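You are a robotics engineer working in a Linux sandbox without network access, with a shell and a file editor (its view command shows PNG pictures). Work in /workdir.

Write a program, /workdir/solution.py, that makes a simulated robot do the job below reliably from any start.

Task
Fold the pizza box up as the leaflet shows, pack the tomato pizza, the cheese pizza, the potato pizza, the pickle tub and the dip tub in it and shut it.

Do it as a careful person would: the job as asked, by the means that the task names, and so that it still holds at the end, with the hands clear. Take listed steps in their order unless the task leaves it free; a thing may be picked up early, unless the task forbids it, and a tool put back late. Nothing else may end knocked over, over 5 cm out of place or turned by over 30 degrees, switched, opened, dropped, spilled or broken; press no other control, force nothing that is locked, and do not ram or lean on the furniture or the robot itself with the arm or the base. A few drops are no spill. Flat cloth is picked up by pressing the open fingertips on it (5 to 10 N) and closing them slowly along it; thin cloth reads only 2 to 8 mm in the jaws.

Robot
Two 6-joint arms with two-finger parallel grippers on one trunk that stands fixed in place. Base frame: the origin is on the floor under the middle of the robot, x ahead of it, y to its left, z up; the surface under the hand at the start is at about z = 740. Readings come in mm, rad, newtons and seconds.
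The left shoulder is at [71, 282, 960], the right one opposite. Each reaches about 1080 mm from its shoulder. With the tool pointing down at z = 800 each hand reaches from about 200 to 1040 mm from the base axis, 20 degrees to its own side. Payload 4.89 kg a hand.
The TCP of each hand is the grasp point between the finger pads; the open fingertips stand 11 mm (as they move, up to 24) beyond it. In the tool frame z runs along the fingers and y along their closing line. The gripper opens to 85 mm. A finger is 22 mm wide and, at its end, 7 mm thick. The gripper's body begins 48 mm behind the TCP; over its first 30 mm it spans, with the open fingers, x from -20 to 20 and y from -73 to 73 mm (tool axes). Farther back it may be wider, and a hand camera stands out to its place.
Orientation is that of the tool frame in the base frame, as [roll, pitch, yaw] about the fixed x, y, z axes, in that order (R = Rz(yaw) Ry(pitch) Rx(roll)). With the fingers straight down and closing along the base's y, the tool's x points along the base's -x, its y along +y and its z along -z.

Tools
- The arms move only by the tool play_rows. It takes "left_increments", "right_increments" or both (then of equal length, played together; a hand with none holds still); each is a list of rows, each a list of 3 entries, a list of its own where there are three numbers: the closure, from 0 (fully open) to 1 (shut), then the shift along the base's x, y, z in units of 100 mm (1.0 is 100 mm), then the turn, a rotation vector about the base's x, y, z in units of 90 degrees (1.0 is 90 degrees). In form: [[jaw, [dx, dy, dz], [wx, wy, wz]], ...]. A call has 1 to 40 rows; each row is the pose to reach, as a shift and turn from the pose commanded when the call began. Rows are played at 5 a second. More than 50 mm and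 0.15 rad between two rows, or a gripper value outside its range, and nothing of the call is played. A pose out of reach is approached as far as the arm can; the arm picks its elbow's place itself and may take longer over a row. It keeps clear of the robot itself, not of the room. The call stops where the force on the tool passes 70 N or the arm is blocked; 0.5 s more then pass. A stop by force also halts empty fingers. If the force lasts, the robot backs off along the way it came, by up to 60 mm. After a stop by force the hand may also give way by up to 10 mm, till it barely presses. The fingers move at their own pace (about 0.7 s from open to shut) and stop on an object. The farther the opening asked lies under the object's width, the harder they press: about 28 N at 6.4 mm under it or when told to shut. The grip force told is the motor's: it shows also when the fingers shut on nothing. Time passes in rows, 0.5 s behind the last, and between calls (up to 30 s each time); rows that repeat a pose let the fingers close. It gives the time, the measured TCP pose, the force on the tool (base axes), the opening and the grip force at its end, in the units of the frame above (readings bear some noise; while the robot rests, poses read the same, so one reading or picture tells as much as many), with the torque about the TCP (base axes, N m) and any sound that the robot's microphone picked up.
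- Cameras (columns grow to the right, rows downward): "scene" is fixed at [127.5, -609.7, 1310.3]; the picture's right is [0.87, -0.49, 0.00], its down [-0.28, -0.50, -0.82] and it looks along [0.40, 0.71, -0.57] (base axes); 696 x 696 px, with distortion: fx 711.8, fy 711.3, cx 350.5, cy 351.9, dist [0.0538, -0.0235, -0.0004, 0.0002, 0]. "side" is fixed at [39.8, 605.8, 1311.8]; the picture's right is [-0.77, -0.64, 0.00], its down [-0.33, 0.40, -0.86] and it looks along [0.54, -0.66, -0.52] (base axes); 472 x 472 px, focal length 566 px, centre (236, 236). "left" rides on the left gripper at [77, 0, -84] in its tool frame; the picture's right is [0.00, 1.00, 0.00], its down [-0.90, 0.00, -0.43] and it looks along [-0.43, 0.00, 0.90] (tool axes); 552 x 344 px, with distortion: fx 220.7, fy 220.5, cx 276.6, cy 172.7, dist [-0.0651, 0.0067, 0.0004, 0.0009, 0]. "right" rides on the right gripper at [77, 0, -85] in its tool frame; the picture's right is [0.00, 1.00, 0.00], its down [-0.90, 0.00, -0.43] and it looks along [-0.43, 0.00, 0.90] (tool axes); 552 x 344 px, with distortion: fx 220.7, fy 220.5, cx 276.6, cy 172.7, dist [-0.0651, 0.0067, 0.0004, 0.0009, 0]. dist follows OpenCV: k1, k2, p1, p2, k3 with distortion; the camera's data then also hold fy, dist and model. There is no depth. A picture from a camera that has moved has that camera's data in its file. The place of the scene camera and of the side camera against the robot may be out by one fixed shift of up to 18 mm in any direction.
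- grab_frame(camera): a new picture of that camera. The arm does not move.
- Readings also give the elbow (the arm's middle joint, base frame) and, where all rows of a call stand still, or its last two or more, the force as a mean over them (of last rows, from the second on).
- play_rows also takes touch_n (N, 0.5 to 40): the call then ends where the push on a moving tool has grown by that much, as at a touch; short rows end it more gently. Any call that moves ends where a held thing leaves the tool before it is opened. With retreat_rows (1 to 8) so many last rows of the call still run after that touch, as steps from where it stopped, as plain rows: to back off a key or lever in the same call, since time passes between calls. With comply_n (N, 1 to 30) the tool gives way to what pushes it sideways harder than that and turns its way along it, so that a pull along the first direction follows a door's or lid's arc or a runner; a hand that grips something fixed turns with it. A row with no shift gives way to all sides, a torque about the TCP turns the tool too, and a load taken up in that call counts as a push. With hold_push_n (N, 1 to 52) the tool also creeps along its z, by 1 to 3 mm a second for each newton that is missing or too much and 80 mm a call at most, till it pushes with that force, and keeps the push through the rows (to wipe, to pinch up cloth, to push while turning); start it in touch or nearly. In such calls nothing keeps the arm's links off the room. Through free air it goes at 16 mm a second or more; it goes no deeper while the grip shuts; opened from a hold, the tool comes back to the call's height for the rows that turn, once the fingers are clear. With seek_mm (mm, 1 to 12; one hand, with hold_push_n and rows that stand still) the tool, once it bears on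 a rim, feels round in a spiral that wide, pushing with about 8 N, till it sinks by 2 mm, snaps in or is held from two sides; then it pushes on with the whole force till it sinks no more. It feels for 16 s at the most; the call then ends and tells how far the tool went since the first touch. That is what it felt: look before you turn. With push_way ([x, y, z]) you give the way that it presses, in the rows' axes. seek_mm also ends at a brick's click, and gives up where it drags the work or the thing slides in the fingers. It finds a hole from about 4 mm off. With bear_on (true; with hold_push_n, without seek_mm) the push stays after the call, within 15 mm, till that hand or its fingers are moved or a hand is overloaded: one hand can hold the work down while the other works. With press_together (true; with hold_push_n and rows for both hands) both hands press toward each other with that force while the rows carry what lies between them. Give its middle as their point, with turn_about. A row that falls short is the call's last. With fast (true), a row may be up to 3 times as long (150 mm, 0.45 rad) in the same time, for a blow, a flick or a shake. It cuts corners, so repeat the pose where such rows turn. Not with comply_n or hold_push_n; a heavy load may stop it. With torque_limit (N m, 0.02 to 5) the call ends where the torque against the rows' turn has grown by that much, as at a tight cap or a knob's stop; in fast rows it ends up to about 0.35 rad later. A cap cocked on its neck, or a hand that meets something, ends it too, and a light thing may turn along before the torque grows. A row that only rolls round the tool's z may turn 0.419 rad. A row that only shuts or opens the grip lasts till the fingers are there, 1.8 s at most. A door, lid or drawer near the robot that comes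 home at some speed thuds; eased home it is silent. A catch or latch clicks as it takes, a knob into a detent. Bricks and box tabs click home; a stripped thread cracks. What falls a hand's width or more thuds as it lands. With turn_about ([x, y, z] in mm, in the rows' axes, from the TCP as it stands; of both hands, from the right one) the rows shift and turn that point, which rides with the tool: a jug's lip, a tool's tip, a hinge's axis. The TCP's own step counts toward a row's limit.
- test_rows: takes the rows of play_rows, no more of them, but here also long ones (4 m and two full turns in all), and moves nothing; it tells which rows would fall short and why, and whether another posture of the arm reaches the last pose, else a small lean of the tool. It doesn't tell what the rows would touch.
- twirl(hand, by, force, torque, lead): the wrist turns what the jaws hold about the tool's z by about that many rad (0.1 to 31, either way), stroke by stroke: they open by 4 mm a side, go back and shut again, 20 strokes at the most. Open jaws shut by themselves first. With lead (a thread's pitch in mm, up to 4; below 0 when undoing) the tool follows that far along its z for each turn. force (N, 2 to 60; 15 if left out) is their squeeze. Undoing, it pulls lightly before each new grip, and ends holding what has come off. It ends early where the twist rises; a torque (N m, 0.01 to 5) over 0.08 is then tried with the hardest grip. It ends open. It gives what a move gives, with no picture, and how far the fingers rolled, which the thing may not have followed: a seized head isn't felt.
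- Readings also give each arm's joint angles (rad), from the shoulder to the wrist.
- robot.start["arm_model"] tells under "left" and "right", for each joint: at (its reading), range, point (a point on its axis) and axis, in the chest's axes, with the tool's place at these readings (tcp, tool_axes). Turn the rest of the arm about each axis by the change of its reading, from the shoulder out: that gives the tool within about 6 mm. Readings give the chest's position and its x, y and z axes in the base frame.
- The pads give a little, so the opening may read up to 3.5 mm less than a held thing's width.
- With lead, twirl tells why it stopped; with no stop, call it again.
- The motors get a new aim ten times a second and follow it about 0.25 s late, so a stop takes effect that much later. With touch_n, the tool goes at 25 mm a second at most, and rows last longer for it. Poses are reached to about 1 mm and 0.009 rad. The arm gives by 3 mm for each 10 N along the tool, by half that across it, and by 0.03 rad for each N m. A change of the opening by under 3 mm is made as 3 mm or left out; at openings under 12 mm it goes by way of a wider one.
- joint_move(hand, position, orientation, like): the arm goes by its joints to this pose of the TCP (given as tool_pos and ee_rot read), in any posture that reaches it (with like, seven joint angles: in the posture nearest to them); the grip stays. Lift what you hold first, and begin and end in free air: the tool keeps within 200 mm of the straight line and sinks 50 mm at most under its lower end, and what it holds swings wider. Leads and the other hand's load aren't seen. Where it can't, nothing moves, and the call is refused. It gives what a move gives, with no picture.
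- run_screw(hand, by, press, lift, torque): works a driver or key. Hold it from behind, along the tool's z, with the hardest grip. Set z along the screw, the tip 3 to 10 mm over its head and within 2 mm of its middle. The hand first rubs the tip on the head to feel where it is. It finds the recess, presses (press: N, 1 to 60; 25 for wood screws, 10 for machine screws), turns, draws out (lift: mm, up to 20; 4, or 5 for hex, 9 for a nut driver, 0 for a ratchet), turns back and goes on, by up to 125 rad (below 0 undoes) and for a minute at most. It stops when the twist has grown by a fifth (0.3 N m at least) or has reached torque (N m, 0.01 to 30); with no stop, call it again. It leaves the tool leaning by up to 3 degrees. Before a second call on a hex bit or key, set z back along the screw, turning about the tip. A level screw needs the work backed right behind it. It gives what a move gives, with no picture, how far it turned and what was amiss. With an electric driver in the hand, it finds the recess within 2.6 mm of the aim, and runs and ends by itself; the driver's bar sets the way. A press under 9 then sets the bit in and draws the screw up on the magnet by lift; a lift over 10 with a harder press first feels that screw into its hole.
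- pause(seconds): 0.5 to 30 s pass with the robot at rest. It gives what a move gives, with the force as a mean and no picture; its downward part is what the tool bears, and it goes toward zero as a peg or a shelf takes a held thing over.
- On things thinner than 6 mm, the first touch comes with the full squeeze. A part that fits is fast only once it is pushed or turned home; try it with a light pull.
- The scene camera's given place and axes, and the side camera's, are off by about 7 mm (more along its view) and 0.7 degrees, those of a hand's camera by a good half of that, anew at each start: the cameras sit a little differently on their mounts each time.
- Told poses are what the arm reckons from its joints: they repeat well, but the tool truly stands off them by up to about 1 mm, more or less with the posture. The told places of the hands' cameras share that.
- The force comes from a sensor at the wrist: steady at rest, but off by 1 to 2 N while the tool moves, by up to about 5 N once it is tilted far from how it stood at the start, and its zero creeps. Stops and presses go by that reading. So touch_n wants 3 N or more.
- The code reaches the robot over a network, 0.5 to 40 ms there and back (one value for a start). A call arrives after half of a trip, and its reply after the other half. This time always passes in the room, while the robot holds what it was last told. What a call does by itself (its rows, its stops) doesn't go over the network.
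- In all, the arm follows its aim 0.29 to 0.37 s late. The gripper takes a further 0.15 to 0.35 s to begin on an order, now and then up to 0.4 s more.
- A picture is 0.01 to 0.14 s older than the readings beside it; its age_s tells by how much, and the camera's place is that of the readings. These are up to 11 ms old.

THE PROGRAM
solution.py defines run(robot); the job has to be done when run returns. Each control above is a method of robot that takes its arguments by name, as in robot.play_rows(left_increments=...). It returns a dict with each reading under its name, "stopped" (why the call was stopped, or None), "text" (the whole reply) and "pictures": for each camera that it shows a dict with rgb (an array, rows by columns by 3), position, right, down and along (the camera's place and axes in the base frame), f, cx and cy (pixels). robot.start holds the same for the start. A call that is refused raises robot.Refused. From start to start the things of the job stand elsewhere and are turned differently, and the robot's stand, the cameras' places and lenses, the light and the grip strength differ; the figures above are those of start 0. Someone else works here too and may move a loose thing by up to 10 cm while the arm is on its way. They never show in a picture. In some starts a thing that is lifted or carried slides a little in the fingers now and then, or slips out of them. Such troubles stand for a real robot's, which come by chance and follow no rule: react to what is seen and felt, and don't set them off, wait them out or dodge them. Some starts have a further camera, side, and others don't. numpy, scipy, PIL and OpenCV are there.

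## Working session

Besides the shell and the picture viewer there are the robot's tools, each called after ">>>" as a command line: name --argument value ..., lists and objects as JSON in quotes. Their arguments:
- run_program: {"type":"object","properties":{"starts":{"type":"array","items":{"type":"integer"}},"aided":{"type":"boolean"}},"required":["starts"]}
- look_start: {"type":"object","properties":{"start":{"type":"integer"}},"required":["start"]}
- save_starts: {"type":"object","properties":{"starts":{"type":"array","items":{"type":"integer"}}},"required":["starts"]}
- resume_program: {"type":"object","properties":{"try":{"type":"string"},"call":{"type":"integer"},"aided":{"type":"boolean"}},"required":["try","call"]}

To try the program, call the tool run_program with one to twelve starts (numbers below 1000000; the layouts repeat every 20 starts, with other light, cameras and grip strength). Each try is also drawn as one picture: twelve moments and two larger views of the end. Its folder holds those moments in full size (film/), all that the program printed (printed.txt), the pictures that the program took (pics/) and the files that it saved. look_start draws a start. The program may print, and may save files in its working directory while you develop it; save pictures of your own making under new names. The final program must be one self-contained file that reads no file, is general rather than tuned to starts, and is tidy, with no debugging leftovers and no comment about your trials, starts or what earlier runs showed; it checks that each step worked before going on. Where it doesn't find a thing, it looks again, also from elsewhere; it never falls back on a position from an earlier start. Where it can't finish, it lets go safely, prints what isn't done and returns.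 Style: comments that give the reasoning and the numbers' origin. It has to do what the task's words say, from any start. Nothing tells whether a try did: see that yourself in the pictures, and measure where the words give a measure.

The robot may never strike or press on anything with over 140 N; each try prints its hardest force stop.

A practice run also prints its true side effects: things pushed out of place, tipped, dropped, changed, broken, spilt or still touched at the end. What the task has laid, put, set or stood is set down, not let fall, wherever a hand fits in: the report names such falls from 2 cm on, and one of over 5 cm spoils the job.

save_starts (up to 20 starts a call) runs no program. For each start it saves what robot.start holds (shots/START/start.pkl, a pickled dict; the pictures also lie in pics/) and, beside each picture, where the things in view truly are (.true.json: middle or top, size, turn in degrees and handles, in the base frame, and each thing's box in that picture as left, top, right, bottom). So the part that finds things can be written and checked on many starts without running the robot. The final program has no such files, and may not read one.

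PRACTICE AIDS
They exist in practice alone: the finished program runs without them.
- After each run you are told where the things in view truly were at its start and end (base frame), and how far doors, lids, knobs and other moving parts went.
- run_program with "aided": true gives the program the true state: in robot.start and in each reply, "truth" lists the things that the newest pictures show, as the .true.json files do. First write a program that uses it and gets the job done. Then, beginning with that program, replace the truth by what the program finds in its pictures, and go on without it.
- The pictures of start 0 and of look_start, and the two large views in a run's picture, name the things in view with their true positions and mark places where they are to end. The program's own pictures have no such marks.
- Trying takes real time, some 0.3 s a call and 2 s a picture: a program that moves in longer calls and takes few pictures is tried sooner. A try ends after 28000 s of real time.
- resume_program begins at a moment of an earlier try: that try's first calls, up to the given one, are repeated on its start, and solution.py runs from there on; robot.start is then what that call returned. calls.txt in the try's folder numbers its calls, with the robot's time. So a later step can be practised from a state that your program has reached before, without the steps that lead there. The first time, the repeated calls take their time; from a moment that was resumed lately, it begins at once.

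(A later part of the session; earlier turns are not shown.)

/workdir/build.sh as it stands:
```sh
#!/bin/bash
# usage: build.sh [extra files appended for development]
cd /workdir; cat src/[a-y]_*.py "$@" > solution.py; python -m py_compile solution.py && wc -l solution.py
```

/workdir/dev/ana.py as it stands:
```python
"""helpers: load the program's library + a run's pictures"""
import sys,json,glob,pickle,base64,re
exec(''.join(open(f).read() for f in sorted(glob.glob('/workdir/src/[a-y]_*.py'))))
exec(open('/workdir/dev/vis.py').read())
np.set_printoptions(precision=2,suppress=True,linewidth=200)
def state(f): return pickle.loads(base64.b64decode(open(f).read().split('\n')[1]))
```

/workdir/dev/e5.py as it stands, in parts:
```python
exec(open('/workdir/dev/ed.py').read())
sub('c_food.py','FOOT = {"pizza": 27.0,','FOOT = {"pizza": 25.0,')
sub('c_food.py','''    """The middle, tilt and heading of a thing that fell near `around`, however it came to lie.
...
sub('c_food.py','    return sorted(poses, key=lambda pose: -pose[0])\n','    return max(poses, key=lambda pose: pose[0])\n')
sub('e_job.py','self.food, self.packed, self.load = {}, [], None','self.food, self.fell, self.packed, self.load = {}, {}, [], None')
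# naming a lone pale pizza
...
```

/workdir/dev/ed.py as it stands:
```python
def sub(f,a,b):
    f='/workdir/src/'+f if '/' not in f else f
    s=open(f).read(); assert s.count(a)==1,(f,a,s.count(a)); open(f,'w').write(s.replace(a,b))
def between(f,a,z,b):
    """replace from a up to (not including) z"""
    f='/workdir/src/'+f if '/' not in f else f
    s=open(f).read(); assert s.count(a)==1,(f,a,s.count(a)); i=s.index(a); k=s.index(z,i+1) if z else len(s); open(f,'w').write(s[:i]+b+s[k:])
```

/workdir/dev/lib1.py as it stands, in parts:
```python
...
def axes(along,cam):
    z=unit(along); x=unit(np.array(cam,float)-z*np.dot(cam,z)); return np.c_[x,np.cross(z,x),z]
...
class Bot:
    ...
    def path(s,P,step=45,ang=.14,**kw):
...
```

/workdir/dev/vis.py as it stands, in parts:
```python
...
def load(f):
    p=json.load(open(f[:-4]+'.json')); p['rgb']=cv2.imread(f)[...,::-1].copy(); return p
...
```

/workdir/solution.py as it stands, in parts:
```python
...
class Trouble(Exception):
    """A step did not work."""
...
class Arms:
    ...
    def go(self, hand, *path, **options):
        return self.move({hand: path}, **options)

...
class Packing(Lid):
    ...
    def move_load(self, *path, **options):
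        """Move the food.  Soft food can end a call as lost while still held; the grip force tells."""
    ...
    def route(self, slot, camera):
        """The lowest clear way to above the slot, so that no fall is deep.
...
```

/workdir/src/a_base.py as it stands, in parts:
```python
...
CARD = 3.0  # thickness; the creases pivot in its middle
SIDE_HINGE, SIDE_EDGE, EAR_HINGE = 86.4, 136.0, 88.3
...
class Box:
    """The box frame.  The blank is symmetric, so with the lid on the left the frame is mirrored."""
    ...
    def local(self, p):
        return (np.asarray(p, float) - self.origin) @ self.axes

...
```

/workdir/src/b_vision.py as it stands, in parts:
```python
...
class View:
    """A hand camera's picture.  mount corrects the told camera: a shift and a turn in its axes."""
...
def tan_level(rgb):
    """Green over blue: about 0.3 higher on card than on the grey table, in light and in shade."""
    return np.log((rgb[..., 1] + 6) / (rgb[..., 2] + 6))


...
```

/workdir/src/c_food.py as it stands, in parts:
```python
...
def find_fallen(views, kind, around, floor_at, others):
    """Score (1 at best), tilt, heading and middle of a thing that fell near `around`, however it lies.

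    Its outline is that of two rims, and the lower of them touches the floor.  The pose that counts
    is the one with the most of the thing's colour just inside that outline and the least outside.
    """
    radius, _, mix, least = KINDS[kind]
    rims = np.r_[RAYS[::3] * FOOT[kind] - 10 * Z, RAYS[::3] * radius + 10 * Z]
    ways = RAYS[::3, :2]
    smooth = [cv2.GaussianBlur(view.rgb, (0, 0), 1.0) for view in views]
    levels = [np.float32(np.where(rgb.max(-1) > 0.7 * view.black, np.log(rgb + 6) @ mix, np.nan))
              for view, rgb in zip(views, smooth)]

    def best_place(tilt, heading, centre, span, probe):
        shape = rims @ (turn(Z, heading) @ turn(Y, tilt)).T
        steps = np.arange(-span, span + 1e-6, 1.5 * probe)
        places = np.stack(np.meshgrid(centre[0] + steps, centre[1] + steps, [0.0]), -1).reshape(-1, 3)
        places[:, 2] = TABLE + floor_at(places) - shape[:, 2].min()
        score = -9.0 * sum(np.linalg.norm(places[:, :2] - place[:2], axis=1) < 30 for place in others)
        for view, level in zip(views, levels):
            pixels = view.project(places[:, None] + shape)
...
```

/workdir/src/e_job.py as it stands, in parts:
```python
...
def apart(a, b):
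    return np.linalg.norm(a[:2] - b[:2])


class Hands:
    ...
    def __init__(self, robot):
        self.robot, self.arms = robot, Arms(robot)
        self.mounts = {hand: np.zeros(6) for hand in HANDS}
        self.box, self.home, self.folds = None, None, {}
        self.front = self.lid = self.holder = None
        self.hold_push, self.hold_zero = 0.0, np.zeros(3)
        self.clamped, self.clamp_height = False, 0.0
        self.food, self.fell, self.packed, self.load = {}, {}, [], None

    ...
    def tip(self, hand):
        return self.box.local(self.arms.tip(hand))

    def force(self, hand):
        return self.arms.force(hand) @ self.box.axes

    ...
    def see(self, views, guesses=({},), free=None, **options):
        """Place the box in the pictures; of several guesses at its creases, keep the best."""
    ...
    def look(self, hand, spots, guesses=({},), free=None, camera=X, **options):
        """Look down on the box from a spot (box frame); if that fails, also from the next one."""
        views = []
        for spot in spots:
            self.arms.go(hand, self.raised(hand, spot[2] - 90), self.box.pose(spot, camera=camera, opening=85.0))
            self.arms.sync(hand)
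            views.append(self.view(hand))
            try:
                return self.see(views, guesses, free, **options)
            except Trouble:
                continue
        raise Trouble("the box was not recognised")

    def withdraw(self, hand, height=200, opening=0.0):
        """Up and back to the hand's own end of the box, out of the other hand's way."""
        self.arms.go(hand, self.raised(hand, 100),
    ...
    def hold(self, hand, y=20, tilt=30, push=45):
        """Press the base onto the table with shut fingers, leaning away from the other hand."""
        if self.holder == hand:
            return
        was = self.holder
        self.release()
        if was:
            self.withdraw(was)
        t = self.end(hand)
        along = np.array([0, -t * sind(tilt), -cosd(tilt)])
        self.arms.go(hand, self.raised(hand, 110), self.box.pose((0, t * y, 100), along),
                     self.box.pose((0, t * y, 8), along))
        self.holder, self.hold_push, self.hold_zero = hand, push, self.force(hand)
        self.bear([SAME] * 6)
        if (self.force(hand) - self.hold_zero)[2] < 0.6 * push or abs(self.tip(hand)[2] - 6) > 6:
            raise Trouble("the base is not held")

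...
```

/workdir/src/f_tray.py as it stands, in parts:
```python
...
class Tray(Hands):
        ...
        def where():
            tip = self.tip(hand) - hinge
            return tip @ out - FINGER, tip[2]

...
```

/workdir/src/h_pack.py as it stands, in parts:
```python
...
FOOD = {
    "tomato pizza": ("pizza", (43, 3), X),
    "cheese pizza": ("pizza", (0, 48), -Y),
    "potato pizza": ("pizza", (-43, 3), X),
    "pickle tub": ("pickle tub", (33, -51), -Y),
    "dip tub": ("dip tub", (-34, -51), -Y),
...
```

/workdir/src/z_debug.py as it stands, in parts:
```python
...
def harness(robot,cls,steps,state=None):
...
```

```bash
cd /workdir; grep -E "FALLEN|SPOT|tip_onto|grip |touch|!|FOUND" runs/077_start86/log.txt | sed -E 's/([0-9])\.[0-9]?([] ])/\1\2/g; s/  */ /g; s/\[ /[/g; s/ \]/]/g; s/array//g' | grep -v "F\[[-01 ]*\] w[0-9.]*/0 $" | cut -c1-190 | head -90
```

```text
216 431 FOUND {'tom': ([762.1, 107]), 'che': ([725.5, -126]), 'pot': ([749.4, -262]), 'pic': ([716.5, -26]), 'dip': ([611.9, -397])}
220 442 SPOT tomato pizza tomato pizza [763 108] true [765 108 750] box [-270 -42 10] {'tilt': 0}
222 444 SPOT tomato pizza tomato pizza [763 108] true [765 108 750] box [-270 -42 10] {'tilt': 0}
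225 448 grip l [-268 -42 4] F[0 0 2] w50.5/3 
227 452 grip l [-268 -42 15] F[0 -0 -1] w50.5/2 
255 502 FOUND {'pot': ([749.4, -262]), 'che': ([726 , -126]), 'pic': ([716.5, -25]), 'dip': ([611.9, -396])}
266 523 FALLEN tomato pizza 0.97 168 -15 [-139 3 15] true [-142 3 10] 180
268 529 SPOT tomato pizza None None true [647 41 750] box [-142 3 10] {'tilt': 180}
273 538 grip l [-139 2 8] F[0 0 2] w50.5/2 
275 541 grip l [-138 2 19] F[0 0 -0] w50.5/2 
279 550 move_load l [-0 -175 7] F[0 0 -0] w50.5/3 touch
291 566 FALLEN tomato pizza 0.98 171 -21 [-2 -176 14] true [-4 -175 10] 180
293 572 SPOT tomato pizza None None true [481 195 750] box [-4 -175 10] {'tilt': 180}
294 575 tip_onto l [4 -177 80] F[1 -2 0] w69.1/0 
295 576 grip l [1 -177 40] F[1 -2 0] w69.1/0 
296 578 grip l [2 -177 12] F[1 -2 0] w69.1/0 
297 579 grip l [5 -177 10] F[0 -1 2] w50.5/3 
299 583 grip l [5 -177 22] F[1 -2 -0] w50.5/3 
303 590 move_load l [-0 -174 17] F[0 -0 -2] w50.5/2 touch
306 596 tip_onto l [0 -175 80] F[1 -2 0] w69.9/0 
307 597 grip l [-2 -174 53] F[1 -2 0] w69.9/0 
308 599 grip l [-2 -174 26] F[1 -2 0] w69.9/0 
309 600 grip l [0 -175 24] F[0 -1 2] w50.8/3 
311 604 grip l [1 -175 35] F[1 -2 -0] w50.5/2 
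315 611 move_load l [-0 -174 5] F[0 0 -1] w50.5/2 touch
327 629 FALLEN tomato pizza 0.97 171 -9 [4 -176 14] true [3 -175 10] 0
329 635 SPOT tomato pizza tomato pizza [472 195] true [474 194 750] box [3 -175 10] {'tilt': 0}
332 639 SPOT tomato pizza tomato pizza [472 195] true [474 194 750] box [3 -175 10] {'tilt': 0}
334 640 SPOT tomato pizza tomato pizza [472 195] true [474 194 750] box [3 -175 10] {'tilt': 0}
337 646 grip l [4 -177 3] F[0 0 -0] w50.8/1 lost stopped in row 1 (left hand): the held thing left the tool; the commanded pose is now the measured one
339 649 grip l [4 -177 15] F[0 0 -1] w50.8/1 
351 665 SPOT tomato pizza tomato pizza [464 12] true [465 11 753] box [42 3 13] {'tilt': 0}
355 674 SPOT cheese pizza pale pizza [728 -126] true [728 -128 750] box [-194 183 10] {'tilt': 0}
357 675 SPOT cheese pizza pale pizza [728 -126] true [728 -128 750] box [-194 183 10] {'tilt': 0}
360 680 grip r [-194 183 4] F[1 -0 1] w50.8/3 
362 683 grip r [-194 183 15] F[1 0 -0] w50.8/2 
390 733 FOUND {'tom': ([464.4, 12]), 'pot': ([749.4, -262]), 'pic': ([716.3, -25]), 'dip': ([611.8, -396])}
401 754 FALLEN cheese pizza 0.77 81 21 [-114 -19 26] true [-114 -18 28] 85
406 767 grip r [-113 -19 19] F[1 0 2] w50.5/3 
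408 770 grip r [-114 -19 29] F[2 0 -1] w50.5/2 
412 778 move_load r [-0 -174 7] F[-0 1 1] w50.5/2 touch
425 799 FALLEN cheese pizza 0.97 168 -9 [10 -176 15] true [7 -175 10] 0
427 805 SPOT cheese pizza pale pizza [468 193] true [470 193 750] box [7 -175 10] {'tilt': 0}
430 809 SPOT cheese pizza pale pizza [468 193] true [470 193 750] box [7 -175 10] {'tilt': 0}
432 810 SPOT cheese pizza pale pizza [468 193] true [470 193 750] box [7 -175 10] {'tilt': 0}
435 814 grip l [7 -176 5] F[0 0 4] w49.1/5 
437 818 grip l [8 -176 15] F[0 0 -0] w48.9/3 
445 831 SPOT cheese pizza pale pizza [514 -27] true [514 -27 753] box [-0 48 13] {'tilt': 0}
449 840 SPOT potato pizza pale pizza [749 -262] true [749 -264 750] box [-192 321 10] {'tilt': 0}
451 841 SPOT potato pizza pale pizza [749 -262] true [749 -264 750] box [-192 321 10] {'tilt': 0}
454 846 grip r [-193 320 4] F[1 -0 1] w50.5/4 
456 850 grip r [-193 320 14] F[1 0 -1] w50.0/2 
466 864 SPOT potato pizza pale pizza [549 25] true [549 25 753] box [-43 3 13] {'tilt': 0}
469 867 SPOT pickle tub pickle tub [717 -25] true [718 -27 750] box [-201 82 10] {'tilt': 0}
471 868 SPOT pickle tub pickle tub [717 -25] true [718 -27 750] box [-201 82 10] {'tilt': 0}
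474 873 grip r [-201 81 7] F[1 0 -0] w43.5/17 
476 876 grip r [-201 81 19] F[1 0 -1] w43.5/17 
504 926 FOUND {'tom': ([464.4, 12]), 'che': ([514 , -27]), 'pot': ([549.5, 25]), 'dip': ([611.6, -396])}
515 947 FALLEN pickle tub 0.50 78 6 [-119 -62 19] true [-120 -62 20] 78
520 958 grip l [-119 -62 12] F[0 0 0] w43.5/17 
522 962 grip l [-118 -62 25] F[0 -0 -0] w43.5/17 
526 970 move_load l [-0 -174 13] F[0 -0 0] w43.5/16 touch
538 987 FALLEN pickle tub 0.77 3 9 [21 -177 10] true [19 -177 10] 0
540 994 SPOT pickle tub pickle tub [455 194] true [457 193 750] box [19 -177 10] {'tilt': 0}
543 998 SPOT pickle tub pickle tub [455 194] true [457 193 750] box [19 -177 10] {'tilt': 0}
545 999 SPOT pickle tub pickle tub [455 194] true [457 193 750] box [19 -177 10] {'tilt': 0}
548 1004 grip l [21 -178 8] F[0 0 0] w43.5/16 
550 1007 grip l [21 -178 19] F[0 0 -0] w43.5/17 
555 1019 move_load l [33 -50 11] F[0 0 0] w43.5/16 touch
558 1022 SPOT pickle tub pickle tub [463 62] true [465 63 753] box [33 -48 13] {'tilt': 0}
562 1028 SPOT dip tub dip tub [611 -396] true [611 -398 750] box [-34 430 10] {'tilt': 0}
564 1030 SPOT dip tub dip tub [611 -396] true [611 -398 750] box [-34 430 10] {'tilt': 0}
567 1034 grip r [-34 428 7] F[1 0 -0] w43.5/17 
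569 1038 grip r [-34 428 18] F[1 0 -2] w43.5/17 
598 1089 FOUND {'tom': ([464.4, 12]), 'che': ([514 , -27]), 'pot': ([549.5, 25]), 'pic': ([463.7, 62])}
609 1108 FALLEN dip tub 0.81 87 171 [47 52 24] true [-90 -50 61] 0
633 1153 FOUND {'tom': ([464.4, 12]), 'che': ([514 , -27]), 'pot': ([549.5, 25]), 'pic': ([463.7, 62])}
644 1172 FALLEN dip tub 0.83 87 174 [47 51 24] true [-90 -50 61] 0
668 1214 FOUND {'tom': ([464.4, 12]), 'che': ([514 , -27]), 'pot': ([549.5, 25]), 'pic': ([463.7, 62])}
679 1233 FALLEN dip tub 0.80 81 171 [48 51 23] true [-90 -50 61] 0
703 1281 FOUND {'tom': ([464.4, 12]), 'che': ([514 , -27]), 'pot': ([549.5, 25]), 'pic': ([463.7, 62])}
714 1302 FALLEN dip tub 0.83 78 171 [48 51 22] true [-89 -50 61] 0
738 1350 FOUND {'tom': ([464.4, 12]), 'che': ([514 , -27]), 'pot': ([549.5, 25]), 'pic': ([463.7, 62])}
749 1370 FALLEN dip tub 0.77 121 318 [48 46 27] true [-89 -50 61] 0
```

View /workdir/runs/077_start86/film.png

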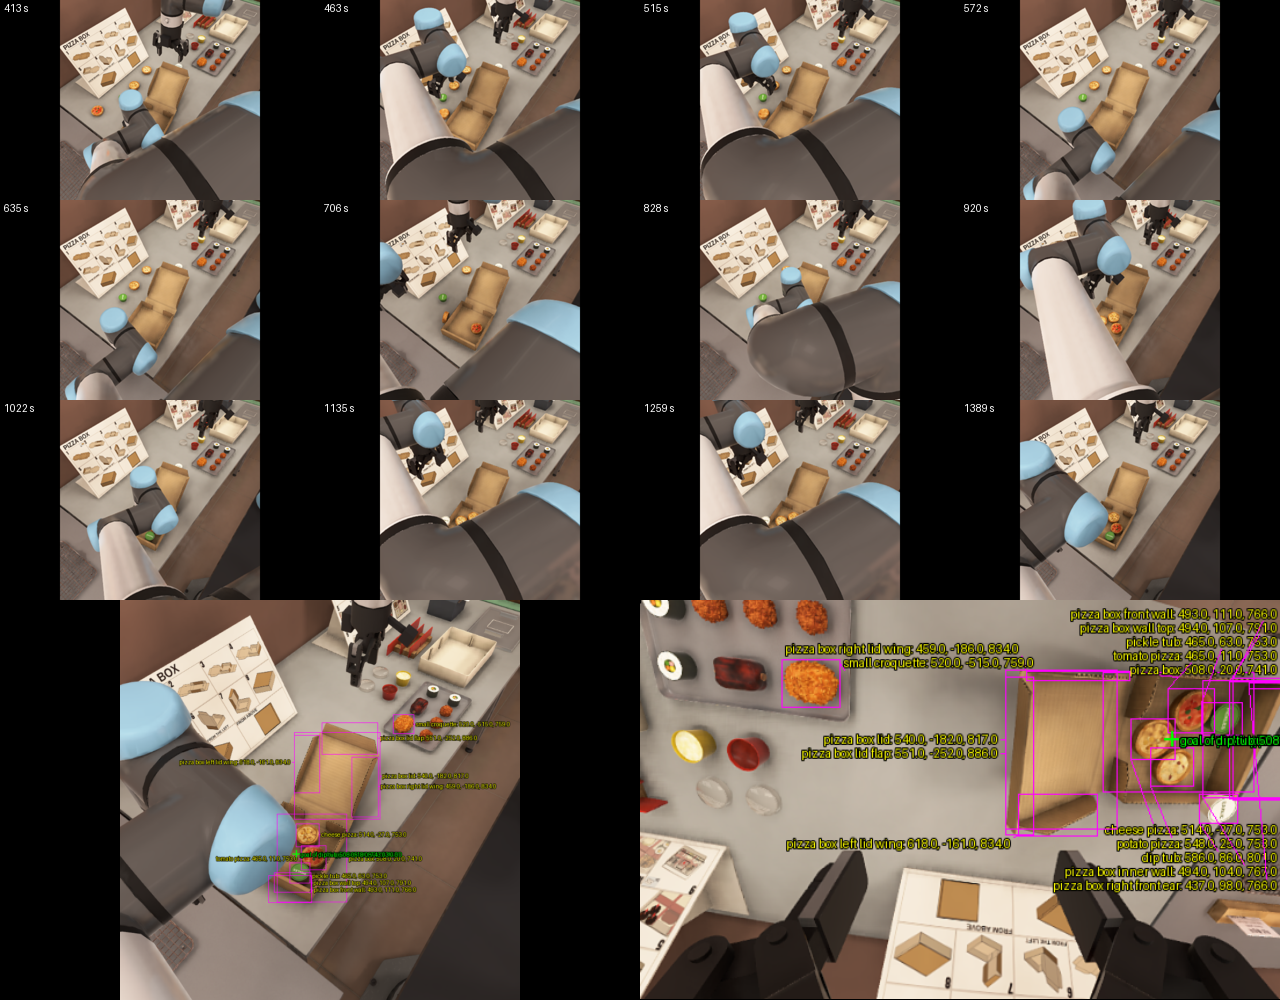

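```bash
cd /workdir; python - <<'E'
exec(open('dev/ed.py').read())
sub('c_food.py','''    levels = [np.float32(np.where(rgb.max(-1) > 0.7 * view.black, np.log(rgb + 6) @ mix, np.nan))
              for view, rgb in zip(views, smooth)]
''','''    levels = []
    for view in views:
        rgb = cv2.GaussianBlur(view.rgb, (0, 0), 1.0)
        level = np.log(rgb + 6) @ mix
        if kind == "dip tub":  # a pizza is bright in blue too, but it is tan
            level[tan_level(rgb) > view.cast + 0.15] = 0
        levels.append(np.float32(np.where(rgb.max(-1) > 0.7 * view.black, level, np.nan)))
''')
sub('c_food.py','''    smooth = [cv2.GaussianBlur(view.rgb, (0, 0), 1.0) for view in views]
''','')
E
cat > dev/t_fall.py <<'E'
exec(open('/workdir/dev/ana.py').read())
import time
def V(vd):
    vs=[]
    for x in vd: v=View.__new__(View); v.__dict__=x; vs.append(v)
    return vs
cases=[]
d=state('runs/072_start86/state_pack.txt'); box=Box(*d['box'][0])
if 'old' in sys.argv: cases+=[(name,np.array(c),tilt,V(vd),around,food,box) for name,c,tilt,vd,around,food in pickle.load(open('runs/075_start86/drops.pkl','rb'))]
for f in sys.argv[1:]:
    if f!='old':
        name,t,vd,around,food,pl,mi=pickle.load(open(f,'rb')); t=t or {'centre':[0,0,0],'tilt':-1}; cases.append((name,np.array(t['centre']),t.get('tilt'),V(vd),around,food,Box(*pl,mirror=mi)))
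for name,c,tilt,vs,around,food,box in cases:
    t=time.time(); p=find_fallen(vs,FOOD[name][0],around,lambda p: CARD*np.all(np.abs(box.local(p)[...,:2])<SIDE_HINGE,-1),[p for n,p in food.items() if n!=name])
    print(name,tilt,'%.1fs'%(time.time()-t),'%.2f t%d h%d e%.1f'%(p[0],p[1],p[2]%360,np.linalg.norm(p[3]-c)),box.local(p[3]))
E
python dev/t_fall.py old runs/077_start86/fall_609.pkl runs/077_start86/fall_515.pkl
```

```text
pickle tub 78 2.6s 0.49 t78 h9 e1.7 [-108.55  -62.06   19.69]
dip tub 180 2.7s 0.98 t183 h345 e1.2 [-30.78 -46.79  14.14]
cheese pizza 56 2.7s 0.77 t65 h12 e2.1 [-109.7    42.18   26.88]
potato pizza 55 2.7s 0.57 t124 h9 e3.4 [-60.56  35.11  32.22]
tomato pizza 180 2.7s 0.96 t186 h9 e3.0 [-141.88  -12.88   12.92]
dip tub 0 2.7s 0.53 t93 h72 e42.6 [-106.82  -44.26   22.49]
pickle tub 78 2.6s 0.50 t78 h6 e1.4 [-119.04  -62.91   19.69]
```

```bash
cd /workdir; cat src/f_tray.py
```

```text
# ------------------------------------------------------------------ leaflet steps 2 to 5: the tray

FINGER = 11.0  # half a finger's width; this narrow side is stiff, the finger's back gives way
FINGER_BACK = 13.0  # half the thickness of the shut fingers, 6 mm from their tips
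WALL = SIDE_EDGE - SIDE_HINGE
INNER_WALL = INNER_HINGE - FRONT_EDGE
SIDES = [("side", s) for s in (NEAR, FAR)]
EARS = [("ear", s, t) for s in (NEAR, FAR) for t in (-1, 1)]
CHAIN = ("front", "top", "inner")
INNER_BEND = 35  # what raising the front wall's free edge off the table does to the inner crease


def rest_angle(bent):
    """A crease yields from 10 degrees on, and keeps a good half of the rest."""
    return 0.56 * (bent - 10)


def chain_edge(front, knee):
    """The inner wall's free edge.

    Of the two creases at the knee, the inner one first gives as far as it has been bent before;
    then the top one, which bears the greater moment, yields till the strip lies on the ears.
    """
    top = np.interp(knee, [0, 10 + INNER_BEND, 88 + INNER_BEND], [0, 10, 88])
    edge = np.array([0, FRONT_HINGE, CARD / 2])
    for length, slope in ((FRONT_HINGE - TOP_HINGE, front), (TOP_HINGE - INNER_HINGE, front + top),
                          (INNER_WALL, front + knee)):
        edge = edge + length * np.array([0, -cosd(slope), sind(slope)])
    return edge


class Tray(Hands):
    def ramp(self, edge, out, slope, lean, depth, camera=X, half=FINGER):
        """The pose of shut fingers that push a panel from below or behind.

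        The panel points `out` and rises by `slope`; the fingers lean outward by `lean`.  While
        the panel is flatter than the fingers its edge rests on them, `depth` above their tips;
        after that their tips bear on the panel, `depth` below its edge.
        """
        up, inward = out * sind(lean) + Z * cosd(lean), Z * sind(lean) - out * cosd(lean)
        panel, underside = out * cosd(slope) + Z * sind(slope), out * sind(slope) - Z * cosd(slope)
        tips = edge + underside * CARD / 2 - depth * (up if slope + lean < 90 else panel)
        return self.box.pose(tips - half * inward, -up, camera)

    def look_tray(self, hand, guesses=({},), free=None):
        t = self.end(hand)
        bent = {name: 8 for name in SIDES + EARS if self.folds.get(name) and self.folds[name] < 75}
        bent.update({name: 6 for name in SIDES if self.folds.get(name)})
        return self.look(hand, [(-10, 20 + t * 170, 230), (20, 20 + t * 230, 280)], guesses,
                         {**bent, **(free or {})})

    def start_fold(self, hand, hinge, out, length, push, angle, camera=X):
        """Raise a panel that lies flat on the table; no finger fits under it.

        The finger's side presses on the cut edge and carries it up by friction along its arc.
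        The crease needs 6 N at the edge and card grips with 0.48, hence about 20 N of push; the
        wall would buckle at 26 N.  Returns how far out the edge was felt, against the model.
        """
        arms = self.arms

        def pose(r, z):
            return self.box.pose(hinge + out * (r + FINGER) + Z * z, camera=camera)

        def where():
            tip = self.tip(hand) - hinge
            return tip @ out - FINGER, tip[2]

        self.brace(10 * out)
        # Come down over the card, so that the finger cannot land on food that lies close by.
        arms.go(hand, self.raised(hand, 100), pose(length - 14, 100), pose(length - 14, 30))
        arms.go(hand, pose(length - 14, 8), pose(length + 6, 7), pose(length + 6, 4), step=15)
        arms.go(hand, pose(length + 6, -5), step=1.5, touch_n=4)
        table = where()[1]
        arms.go(hand, pose(length + 6, table + 0.8), pose(length + 4, table + 0.8))
        zero = self.force(hand)
        if arms.go(hand, pose(length - 8, table + 0.8), step=1.2, touch_n=4) != "touch":
            raise Trouble("the card's edge was not felt")
        edge = where()[0]
        # The arm gives 0.4 mm a newton, and rises a little when it pulls toward the robot.
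        r, z = edge - 0.4 * push, table - 0.3 - 0.08 * push * (self.box.axes @ out)[0]
        arms.go(hand, pose(edge + 1, table), pose(r, z), SAME)
        for _ in range(2):
            load, gap = self.force(hand) - zero, where()[1] - table
            # All 3 mm of the edge must be covered, yet the table's friction must not eat the push.
            dz = -gap - 0.4 if gap > 0.25 and load[2] < 1.5 else 0.0
            if load[2] > 3 and table > -3:
                dz = (load[2] - 2) / 3
            dr = 0.3 * (load @ out - push) if abs(load @ out - push) > 0.14 * push else 0.0
            if not dz and not dr:
                break
            r, z = r + np.clip(dr, -2, 2), z + dz
            arms.go(hand, pose(r, z), SAME)
        radius = r - edge + length
        arms.go(hand, *[pose(edge - length + radius * cosd(a), table + radius * sind(a))
                        for a in np.linspace(0, angle, angle // 10 + 1)[1:]])
        caught = (self.force(hand) - zero) @ out > 3
        arms.go(hand, pose(length + 6, 0.8 * angle), step=15)
        self.brace(2 * out)
        return edge - length if caught else None

    def fold_side(self, hand, s):
        """Bend a side wall to about 150 degrees and hold it there: it then rests upright."""
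        name, t, out = ("side", s), self.end(hand), s * X
        ears = [("ear", s, end) for end in (-1, 1)]

        def done():
            self.hold(other(hand))
            # Pressed onto the flat end walls by the overbend, the ears are left splayed outward.
            guesses = [{name: a, **{ear: splay for ear in ears}}
                       for a, splay in ((0, 0), (25, 0), (55, 0), (81, -10), (93, -35))]
            self.look_tray(hand, guesses, {name: 10, **{ear: 15 for ear in ears}})
            return self.folds[name] > 89

        def arc(a, shift=0.0):
            # Work in line with the holder while the finger is low, then pass beside its gripper.
            y = t * np.interp(a, [34, 58], [-12, 52])
            edge = np.array([s * (SIDE_HINGE + shift + WALL * cosd(a)), y, CARD / 2 + WALL * sind(a)])
            return self.ramp(edge, out, a, np.interp(a, [25, 75], [25, 0]), 10)

        def act(attempt):
            start, felt = self.folds[name], 0.0
            if start < 17:
                start = rest_angle(58)
                felt = self.start_fold(hand, np.array([s * SIDE_HINGE, -t * 12, 0]), out, WALL,
                                       20 + min(attempt, 2), 58)
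                if felt is None:
                    return
            else:
                self.arms.go(hand, (arc(start, 10)[0] + 70 * Z, arc(start)[1], 0.0))
            # The arm gives under the load, so 164 degrees are asked to get 148.
            angles = np.linspace(start, 164, int((164 - start) / 8) + 2)
            self.arms.go(hand, (arc(start, felt + 10)[0] + 25 * Z, arc(start)[1]), arc(start, felt + 10),
                         *[arc(a, felt) for a in angles], step=20)
            self.arms.pause(7)
            self.arms.go(hand, *[arc(a, felt) for a in range(146, 75, -14)],
                         self.box.pose((s * 125, t * 70, 90)), step=30)

        self.until("fold a side wall", done, act, tries=5)

    def fold_ear(self, hand, s):
        """Sweep an ear round to 170 degrees, low down, where the side wall is stiffest."""
        t = self.end(hand)
        name, swept = ("ear", s, t), False

        def done():
            # An ear that is in stands before card, and so shows no outline against the table.
            self.hold(other(hand), y=self.hold_place(other(hand)), tilt=27, push=self.hold_force(hand))
            fit = self.look_tray(hand, [{name: a} for a in (45, -45, -20, 15)], {name: 10})
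            if swept and (fit.support(name)[0] < 8 or self.folds[name] > 30):
                self.folds[name] = 88
            return self.folds[name] == 88

        def behind(a, z=13):
            ear, outer = np.array([-s * sind(a), t * cosd(a), 0]), np.array([s * cosd(a), t * sind(a), 0])
            clear = CARD / 2 + FINGER * abs(outer[0]) + FINGER_BACK * abs(outer[1])
            return self.box.pose(np.array([s * SIDE_HINGE, t * EAR_HINGE, z]) + 38 * ear + clear * outer)

        def act(_):
            nonlocal swept
            start = min(self.folds[name], 30) - 22
            self.arms.go(hand, behind(start, 85))
            self.arms.go(hand, behind(start, 20), *[behind(a) for a in np.linspace(start + 12, 170, 15)],
                         *[SAME] * 5, behind(140), behind(110), behind(110, 40), behind(110, 90), step=25)
            swept = True

        self.until("fold an ear", done, act, tries=3)

    def hold_place(self, hand):
        """The lid hand holds far enough back to leave room for rolling the front wall over."""
        return 30 if hand == self.lid else 15

    def hold_force(self, worker):
        return 50 if worker == self.front else 45

    def chain_pose(self, front, knee, radius, give=0.0, off=0.0):
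        """Shut fingers on the back of the inner wall, `radius` from the knee.

        give is added for what the arm yields, off holds them that far outside.
        """
        slope = front + knee
        lean = np.interp(slope, [30, 70], [12, 0])
        edge = chain_edge(front, knee) + give * np.array([0, sind(slope), cosd(slope)]) - off * Y
        depth = INNER_WALL - radius
        if slope > 180:  # the wall points downward, and the fingertips' outer edge bears on it
            return self.ramp(edge, -Y, slope, 0, depth + 2 * FINGER, -Y, -FINGER)
        depth = min(depth, edge[2] - 2.5 - 2 * FINGER * sind(lean))  # 1 mm over the table
        return self.ramp(edge, -Y, slope, lean, depth, -Y)

    def roll_front(self, front, knee):
        """From the angles at which they rest, bring the front wall to 90 and the knee to 128 degrees.

        Of the two creases at the knee, the one that has been bent more is the softer and takes
        all further bending.  That has to be the top one, or the tabs end too high.
        """
        hand, arms, pose = self.front, self.arms, self.chain_pose

        def rise(front, top, radius):
            # The fingers creep toward the edge; sliding the other way, they would bend the knee.
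            entry = pose(front, knee, radius, off=14)
            arms.go(hand, (entry[0] + 25 * Z, entry[1], 0.0), entry, *[
                pose(front + u * (top - front), knee + np.interp(u, [0, 0.3, 1], [0, 19, 14]), radius + 4 * u)
                for u in np.linspace(0, 1, 11)], step=20)

        if front < 22:
            # The edge is still too low for the fingers to reach far in behind it.
            rise(front, 66, 36)
            front = rest_angle(66)
            arms.go(hand, pose(45, knee + 10, 40), pose(front, knee, 40, off=14), step=20)
        if knee < 60:
            # Close to the knee (10 N, under which the arm gives 4 mm) the top crease bears far more.
            rise(front, 88, 14)
            arms.go(hand, *[pose(90, k, 18, np.interp(k - knee, [16, 34], [1, 4]))
                            for k in np.linspace(knee + 16, 90, 10)], SAME, SAME, pose(90, 90, 18))
            knee = 76
        else:
            rise(front, 88, 38)
        arms.go(hand, *[pose(90, k, np.interp(k, [110, 128], [43, 47]))
                        for k in np.linspace(knee + 14, 128, 7)], step=8)

    def tuck_front(self, standing):
        """Push the inner wall in low down, then drag it down so that its tabs find the slots.

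        Over the last 20 degrees the tabs scrape on the base.  Pushed in one go they bind; in
        steps of 2 mm they slide under 20 N.  At 28 N the whole box would slide.
        """
        def corner(y, z, lean=10):
            return self.box.pose(np.array([0, y + FINGER * cosd(lean), z - FINGER * sind(lean)]),
                                 np.array([0, -sind(lean), -cosd(lean)]), -Y)

        hand, arms = self.front, self.arms
        if standing:
            arms.go(hand, corner(-60, 85, 3), corner(-60, 30, 3))
        self.brace(14 * Y)
        arms.go(hand, corner(-61, 29, 3), corner(-60, 20, 7), corner(-62, 14), corner(-66, 12.5), step=8)
        y, waited = -66, 0
        while y > -102 and waited < 2:
            push = self.force(hand)[1]
            waited = waited + 1 if push > 22.5 else 0
            y -= 0 if waited else 2 if push > 5 else 4
            arms.go(hand, corner(y, 12.5))
        arms.go(hand, corner(y, 6.5), SAME, SAME, step=3)
        arms.go(hand, corner(y + 7, 8), corner(y + 16, 12), corner(-66, 22),
                self.box.pose((0, -62, 75), camera=-Y), step=20)
        self.brace(np.zeros(3))

    def fold_front(self):
        """Raise the front wall, roll the inner wall over the ears and press its tabs home."""
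        hand, arms = self.front, self.arms
        shapes, heard = [(0, 0, 0), (0, 8, 16), (28, 8, 16), (45, 25, 20), (43, 50, 50)], arms.clicks

        def done():
            self.hold(self.lid, y=self.hold_place(self.lid), tilt=27, push=self.hold_force(hand))
            self.look_tray(hand, [dict(zip(CHAIN, shape)) for shape in shapes], {"front": 8, "top": 5})
            return self.folds["front"] > 80 and arms.clicks >= heard + 2

        def act(attempt):
            nonlocal heard
            front, knee = self.folds["front"], self.folds["top"] + self.folds["inner"]
            arms.go(hand, self.box.pose((0, -175, 160), camera=-Y))
            if 2 * front + knee < 14:
                felt = self.start_fold(hand, TOP_HINGE * Y, -Y, TOP_HINGE - FRONT_EDGE,
                                       14 + 2 * min(attempt, 2), 54, -Y)
                if felt is None:
                    return
                self.box = self.box.at(self.box.place - np.clip(felt, -3, 3) * self.box.axes[:, 1])
                front, knee = 0, 22
            if front < 80:
                heard = arms.clicks
                self.roll_front(front, knee)
                shapes[:] = [(43, 50, 50), (90, 90, 90)]  # sprung open again, or standing
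            self.tuck_front(front >= 80)
            self.seat_tabs()

        self.until("lock the front wall", done, act, tries=6)
        self.folds.update(dict.fromkeys([*CHAIN, *SIDES], 90))

    def seat_tabs(self):
        """25 N on the wall's top clicks both tabs into their slots."""
        hand, arms = self.front, self.arms
        arms.go(hand, *[self.box.pose((0, -80, z), camera=-Y) for z in (75, 58)])
        arms.go(hand, *[SAME] * 8, hold_push_n=25, push_way=[0, 0, -1])
        arms.go(hand, (arms.aim[hand][0] + 35 * Z,))
        arms.sync(hand)

    def fold_sides(self):
        # The far wall is near the edge of the arms' reach, so the nearer arm folds the walls.
        spot = self.box.world((-SIDE_EDGE, 0, 0))
        self.worker = nearer_hand(spot)
        if self.holder != other(self.worker):
            self.withdraw(self.worker)
        for s in (FAR, NEAR):
            self.fold_side(self.worker, s)

    def fold_ears(self):
        for hand in (self.worker, other(self.worker)):
            for s in (NEAR, FAR):
                self.fold_ear(hand, s)
```

```bash
cd /workdir; cat src/g_lid.py
```

```text
# ------------------------------------------------------------------ leaflet steps 6 and 7: the lid

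BACK_PIVOT = np.array([0, BACK_HINGE, CARD / 2])
LID_LENGTH = FLAP_HINGE - BACK_HINGE  # back wall and lid, which stay in line till the box is shut
WINGS = [("wing", s) for s in (NEAR, FAR)]
DOUBLE_WALL = -88.2  # the middle of the locked front wall, which is 10 mm thick


def slope_axes(slope):
    """For a panel that rises by `slope` toward box y: the way along it, and its inner normal."""
    return np.array([0, cosd(slope), sind(slope)]), np.array([0, -sind(slope), cosd(slope)])


class Lid(Tray):
    def lid_slope(self):
        """The slope of the line from the back wall's crease to the flap's."""
        R, t = panel_frames(self.folds)["lid"]
        end = R @ (FLAP_HINGE * Y + Z * CARD / 2) + t - BACK_PIVOT
        return np.degrees(np.arctan2(end[2], end[1]))

    def look_lid(self, hand, guesses=({},), free=None):
        """From above the lid's end, both wings stand out against the table."""
        bent = {name: 8 for name in [*WINGS, "flap"] if self.folds.get(name)}
        free = {"back": 10, "lid": 3, **bent, **(free or {})}
        if hand == self.front:
            return self.look(hand, [(-10, -40, 250), (20, -90, 300)], guesses, free)
        loose = (4, 1, 0.3) if self.clamped else (20, 20, 8)
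        return self.look(hand, [(0, 205, 270), (0, 150, 320)], guesses, free, camera=Y, loose=loose)

    def check_jaws(self, hand, thickness, what):
        """The opening may read up to 3.5 mm short, so one card can only be told from too much."""
        if not -4 < self.arms.opening(hand) - thickness < 5:
            raise Trouble(f"the jaws do not hold {what}")

    def clamp(self, height=20):
        """Grip the front wall.  The jaws also pull the box straight, to where it is thought to be."""
        if self.clamped:
            return
        hand, arms = self.front, self.arms
        if self.holder != self.lid:
            self.release()
            self.look_lid(hand)

        def pose(z, opening):
            return self.box.pose((0, DOUBLE_WALL, z), asked=opening)

        opening = 45.0 if height < 25 else 30.0  # with the food in, there is less room
        arms.go(hand, self.raised(hand, 100), pose(100, opening), pose(62, opening))
        if arms.go(hand, pose(height, opening), step=5, touch_n=10):
            raise Trouble("a finger met something at the front wall")
        arms.go(hand, pose(height, 0.0), SAME, SAME)
        self.check_jaws(hand, 10, "the front wall")
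        self.release()
        self.clamped, self.clamp_height = True, height

    def held_at(self, box, tilt=0.0):
        """The pose of the clamping hand that puts the box there, tilted up about its front edge."""
        R, foot = turn(X, tilt), np.array([0, FRONT_HINGE - CARD / 2, 0])
        return box.pose(foot + R @ ([0, DOUBLE_WALL, self.clamp_height] - foot) + Z * tilt / 8, R @ -Z)

    def swivel(self, box, tilt=0.0):
        """Slide and turn the clamped box to that place."""
        change = box.place - self.box.place
        if np.abs(change).max() > 3:
            self.arms.go(self.front, *[self.held_at(box.at(self.box.place + u * change), tilt)
                                       for u in np.linspace(0.1, 1, 10)])
            self.box = box

    def roomy_place(self, least):
        """Where to have the box for working on the lid.

        The lid hand leans far out over the lid's end.  Its wrist, about over (50, 430), must stay
        `least` mm ahead of the robot or the arm folds up.  If need be the box is turned by up to
        25 degrees, then pushed away by up to 25 mm: so it stays within the blank's outline.
        """
        for effort in range(51):
            box = self.home.at(self.home.place + [max(effort - 25, 0), 0, -side_of(self.lid) * min(effort, 25)])
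            if box.world((50, 430, 0))[0] > least:
                break
        return box

    def raise_lid(self):
        """Tilt the box so that a finger gets under the flap, and bend the back wall up.

        The lid's weight then lets it sink back to about 35 degrees.
        """
        hand, arms, tried = self.lid, self.arms, False
        self.home = self.box

        def done():
            self.clamp()
            if tried:
                self.look_lid(hand, [{"back": a} for a in (0, 18, 35)])
            return self.lid_slope() > 24

        def under(slope, off=0.0):
            lean = np.interp(slope, [19, 60], [35, 15])
            edge = BACK_PIVOT + (FLAP_EDGE - BACK_HINGE) * slope_axes(slope)[0] + off * Y
            return self.ramp(edge, Y, slope, lean, 30, half=FINGER_BACK + 1)

        def act(attempt):
            nonlocal tried
            tried, start = True, max(self.lid_slope() - 2, 17)
            tilt = 17 if self.lid_slope() < 19 else 0  # the lid sags by 6 degrees
            self.withdraw(hand, 240)
            arms.go(self.front, *[self.held_at(self.box, tilt * u) for u in (0.25, 0.5, 0.75, 1)])
            self.swivel(self.roomy_place(410), tilt)
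            entry = under(start + 2, 45)
            arms.go(hand, (entry[0] + 110 * Z, entry[1]), entry)
            arms.go(hand, under(start), step=15)
            arms.move({self.front: [self.held_at(self.box)], hand: [under(start + 3)]}, swing=3)
            arms.go(hand, *[under(a) for a in np.linspace(start + 11, 100 + 5 * attempt, 10)], *[SAME] * 10)
            arms.go(hand, *[under(a) for a in range(92, 35, -8)], under(34, 40))

        self.until("raise the lid", done, act)

    def roll_wing(self, s):
        """Grip the wing by its outer end, along its crease, and roll it in by 114 degrees."""
        hand, arms, low, high = self.lid, self.arms, self.lid_slope(), 58

        def pose(angle, opening, out=0.0, slope=high):
            along, normal = slope_axes(slope)
            tip = (BACK_PIVOT + s * (WING_HINGE + 30 * cosd(angle)) * X + 30 * sind(angle) * normal
                   + (188 + out) * along)
            along, normal = slope_axes(high)
            return self.box.pose(tip, -along, cosd(angle) * X + s * sind(angle) * normal, asked=opening)

        start, rest = max(self.folds.get(("wing", s), 0), 0), rest_angle(114) + 4
        arms.go(hand, pose(start, 80.0, 100, low + 6))
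        # Open fingers are 13 mm shorter than shut ones, so they go in that much deeper.
        arms.go(hand, pose(start, 80.0, 75, low), pose(start, 80.0, -20, low), step=35)
        arms.go(hand, pose(start, 70.0, -14, (low + high) / 2), pose(start, 50.0), pose(start, 0.0), SAME, SAME)
        self.check_jaws(hand, CARD, "the wing")
        arms.go(hand, *[pose(a, 0.0) for a in np.linspace(start, 114, 16)[1:]], *[SAME] * 10,
                *[pose(a, 0.0) for a in np.linspace(114, rest, 8)[1:]])
        arms.go(hand, pose(rest, 25.0), SAME, pose(rest, 25.0, 0, low + 5), pose(rest, 25.0, 70, low + 5))

    def crimp_wing(self, s, seconds):
        """Squeeze the wing flat onto the lid, one finger behind the lid and one outside the wing."""
        hand, arms, low, high, inset = self.lid, self.arms, self.lid_slope(), 55, 22

        def pose(line, opening, x=-inset, slope=high, tool=high, depth=192, asked=None):
            """The jaws' closing line stands at `line` to the lid; the rear pad bears `x` from the crease."""
            along, normal = slope_axes(slope)
            ahead, up = slope_axes(tool)
            closing, across = s * cosd(line) * X + sind(line) * up, s * sind(line) * X - cosd(line) * up
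            tip = (BACK_PIVOT + s * (WING_HINGE + x) * X + depth * along - CARD / 2 * normal
                   + closing * opening / 2 + FINGER * across)
            return self.box.pose(tip, -ahead, s * across, opening, asked)

        def span(angle):
            """From the rear pad to the spot on the wing, 33 mm from its crease, that the other pad pushes."""
            return np.array([inset + 33 * cosd(angle) + CARD / 2 * sind(angle),
                             33 * sind(angle) + CARD / 2 * (1 - cosd(angle))])

        def squeeze(angle):
            # The push bends the lid sideways by up to 3 mm; the fingers lag by about 5 degrees.
            x, z = span(angle)
            return pose(np.degrees(np.arctan2(z, x)), np.hypot(x, z),
                        -inset - np.interp(angle, [68, 95, 110, 140], [0, 3, 3, 2]),
                        asked=np.hypot(*span(angle + 5)))

        arms.go(hand, pose(35, 66, 0, low + 8, 45, 285))
        arms.go(hand, pose(35, 66, 0, low - 3, 45, 250), pose(35, 66, -5, low - 3, 45), step=35)
        arms.go(hand, pose(35, 64, -inset, low, 45), pose(36, 60, -inset, (low + high) / 2, 50),
                pose(38, 54), step=20)
        for angles in ((62, 70, 78, 86, 93), (100, 108, 116), (124, 132, 140)):
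            arms.go(hand, *map(squeeze, angles))
        arms.go(hand, pose(90, 18, -inset - 8), pose(90, 6, -inset - 8, asked=0.0), SAME, SAME)
        self.check_jaws(hand, 2 * CARD, "wing and lid")
        arms.pause(seconds)
        arms.go(hand, pose(90, 40, -25), pose(75, 55), pose(55, 60), pose(45, 66),
                pose(45, 70, -15, low, 45), pose(45, 70, -5, low, 45, 290), step=25)

    def fold_wings(self):
        """The wings must rest a little past upright, so that they slip in between the side walls."""
        def measure(name, angles):
            self.look_lid(self.lid, [{name: a} for a in angles], {name: 12})
            return self.folds[name]

        def rolled(name):
            self.clamp()
            return measure(name, (0, 30, 60)) > 45

        def crimped(name):
            # The squeeze twists the box harder than the jaws on the front wall can hold it.
            self.hold(self.front, y=-10, tilt=10)
            return measure(name, (60, 80, 97)) > 90

        for name in WINGS:
            self.until("crease a wing", lambda: rolled(name), lambda _: self.roll_wing(name[1]))
        for name in WINGS:
            self.until("fold a wing in", lambda: crimped(name),
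                       lambda attempt: self.crimp_wing(name[1], 0.5 + 3 * attempt))

    def fold_flap(self):
        """Grip the flap by its edge and roll it in by 112 degrees; it then rests at 55."""
        hand, arms = self.lid, self.arms

        def done():
            self.clamp()
            self.look_lid(hand, [{"flap": a} for a in (0, 28, 55)], {"flap": 12})
            return self.folds["flap"] > 42

        def pose(slope, angle, opening, out=0.0, lead=0.0):
            tip = BACK_PIVOT + LID_LENGTH * slope_axes(slope)[0] + (19 + out) * slope_axes(slope + angle)[0]
            return self.box.pose(tip, -slope_axes(slope + angle + lead)[0], asked=opening)

        def act(_):
            low, start, rest = self.lid_slope(), max(self.folds["flap"], 0), rest_angle(112)
            arms.go(hand, pose(low + 10, start, 80.0, 75, 15))
            arms.go(hand, pose(low, start, 80.0, 55, 15), pose(low, start, 80.0, 0, 15), step=35)
            arms.go(hand, pose(low, start, 0.0, 0, 15), SAME, SAME)
            self.check_jaws(hand, CARD, "the flap")
            arms.go(hand, *[pose(low + u * (29 - low), start + u * (112 - start), 0.0)
                            for u in np.linspace(0.2, 1, 12)], *[SAME] * 10,
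                    *[pose(29 + u * (low - 29), 112 + u * (rest - 112), 0.0) for u in np.linspace(0, 1, 7)[1:]])
            arms.go(hand, pose(low, rest, 40.0), SAME, SAME, pose(low, rest, 40.0, 60))

        self.until("fold the flap", done, act)
        self.withdraw(hand, 280)
        self.swivel(self.home)  # back where the lid was clear of the food
```

```bash
cd /workdir; python - <<'E'
exec(open('dev/ed.py').read())
sub('e_job.py','''            try:
                return self.see(views, guesses, free, **options)
            except Trouble:
                continue
        raise Trouble("the box was not recognised")

    def withdraw''','''            try:
                fit = self.see(views, guesses, free, **options)
            except Trouble:
                continue
            if self.holder and apart(self.tip(self.holder), self.hold_spot) > 30:
                raise Trouble("the box is no longer where it is held")
            return fit
        raise Trouble("the box was not recognised")

    def withdraw''')
sub('e_job.py','''        self.front = self.lid = self.holder = None
        self.hold_push, self.hold_zero = 0.0, np.zeros(3)
''','''        self.front = self.lid = self.worker = self.holder = None
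        self.hold_push, self.hold_spot, self.hold_zero = 0.0, np.zeros(3), np.zeros(3)
''')
sub('e_job.py','''        self.holder, self.hold_push, self.hold_zero = hand, push, self.force(hand)
''','''        self.holder, self.hold_push, self.hold_spot, self.hold_zero = hand, push, t * y * Y, self.force(hand)
''')
E
cat > dev/x_drop2.py <<'E'
class Exp(Closing):
    def pack(s):
        r=np.random.default_rng(int(abs(s.box.place[0])//7)); s.drops={n:r.uniform(-30,8) for n in r.choice(list(FOOD),2,replace=False)}; super().pack()
    def look(s,*a,**k):
        f=super().look(*a,**k)
        if s.holder: s.L('HOLDOFF %.1f'%apart(s.tip(s.holder),s.hold_spot))
        return f
    def carry(s,slot,camera):
        hand,name,_=s.load
        if name not in s.drops: return super().carry(slot,camera)
        off=s.drops.pop(name); y=slot[1]; path=s.route((-86.4+off,y),X); s.move_load(*path[:-1],step=28)
        p,R,w=path[-1]; s.arms.go(hand,(p,R,w),(p+s.box.axes@[27,0,0],R,85.0),step=28)
        s.load=None; s.fell[name]=s.arms.tip(hand); raise Trouble('dropped on purpose')
    def look_fallen(s,hand,name):
        g=globals(); ff=g['find_fallen']; sc=[]
        def f(views,*a):
            r=ff(views,*a); sc.append(r[0]); pickle.dump((name,s.spy.T.get(name),[v.__dict__ for v in views],s.fell[name],dict(s.food),s.box.place,s.box.mirror),open('fall_%d.pkl'%s.spy.n,'wb')); return r
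        g['find_fallen']=f
        try: r=super().look_fallen(hand,name); t=s.spy.T.get(name,{}); s.L('FALLEN',name,'%.2f'%sc[0],r[0],r[1],s.box.local(r[2]),'true',t and s.box.local(t.get('centre')),t.get('tilt')); return r
        except Trouble: s.L('FALLEN none',sc,s.spy.T.get(name)); raise
        finally: g['find_fallen']=ff
def run(robot): harness(robot,Exp,'survey,fold_sides,fold_ears,fold_front,raise_lid,fold_wings,fold_flap,pack,shut'.split(','))
E
./build.sh src/z_debug.py dev/x_drop2.py; python -m pyflakes solution.py 2>/dev/null | head; nproc
```

```text
1936 solution.py
2
```

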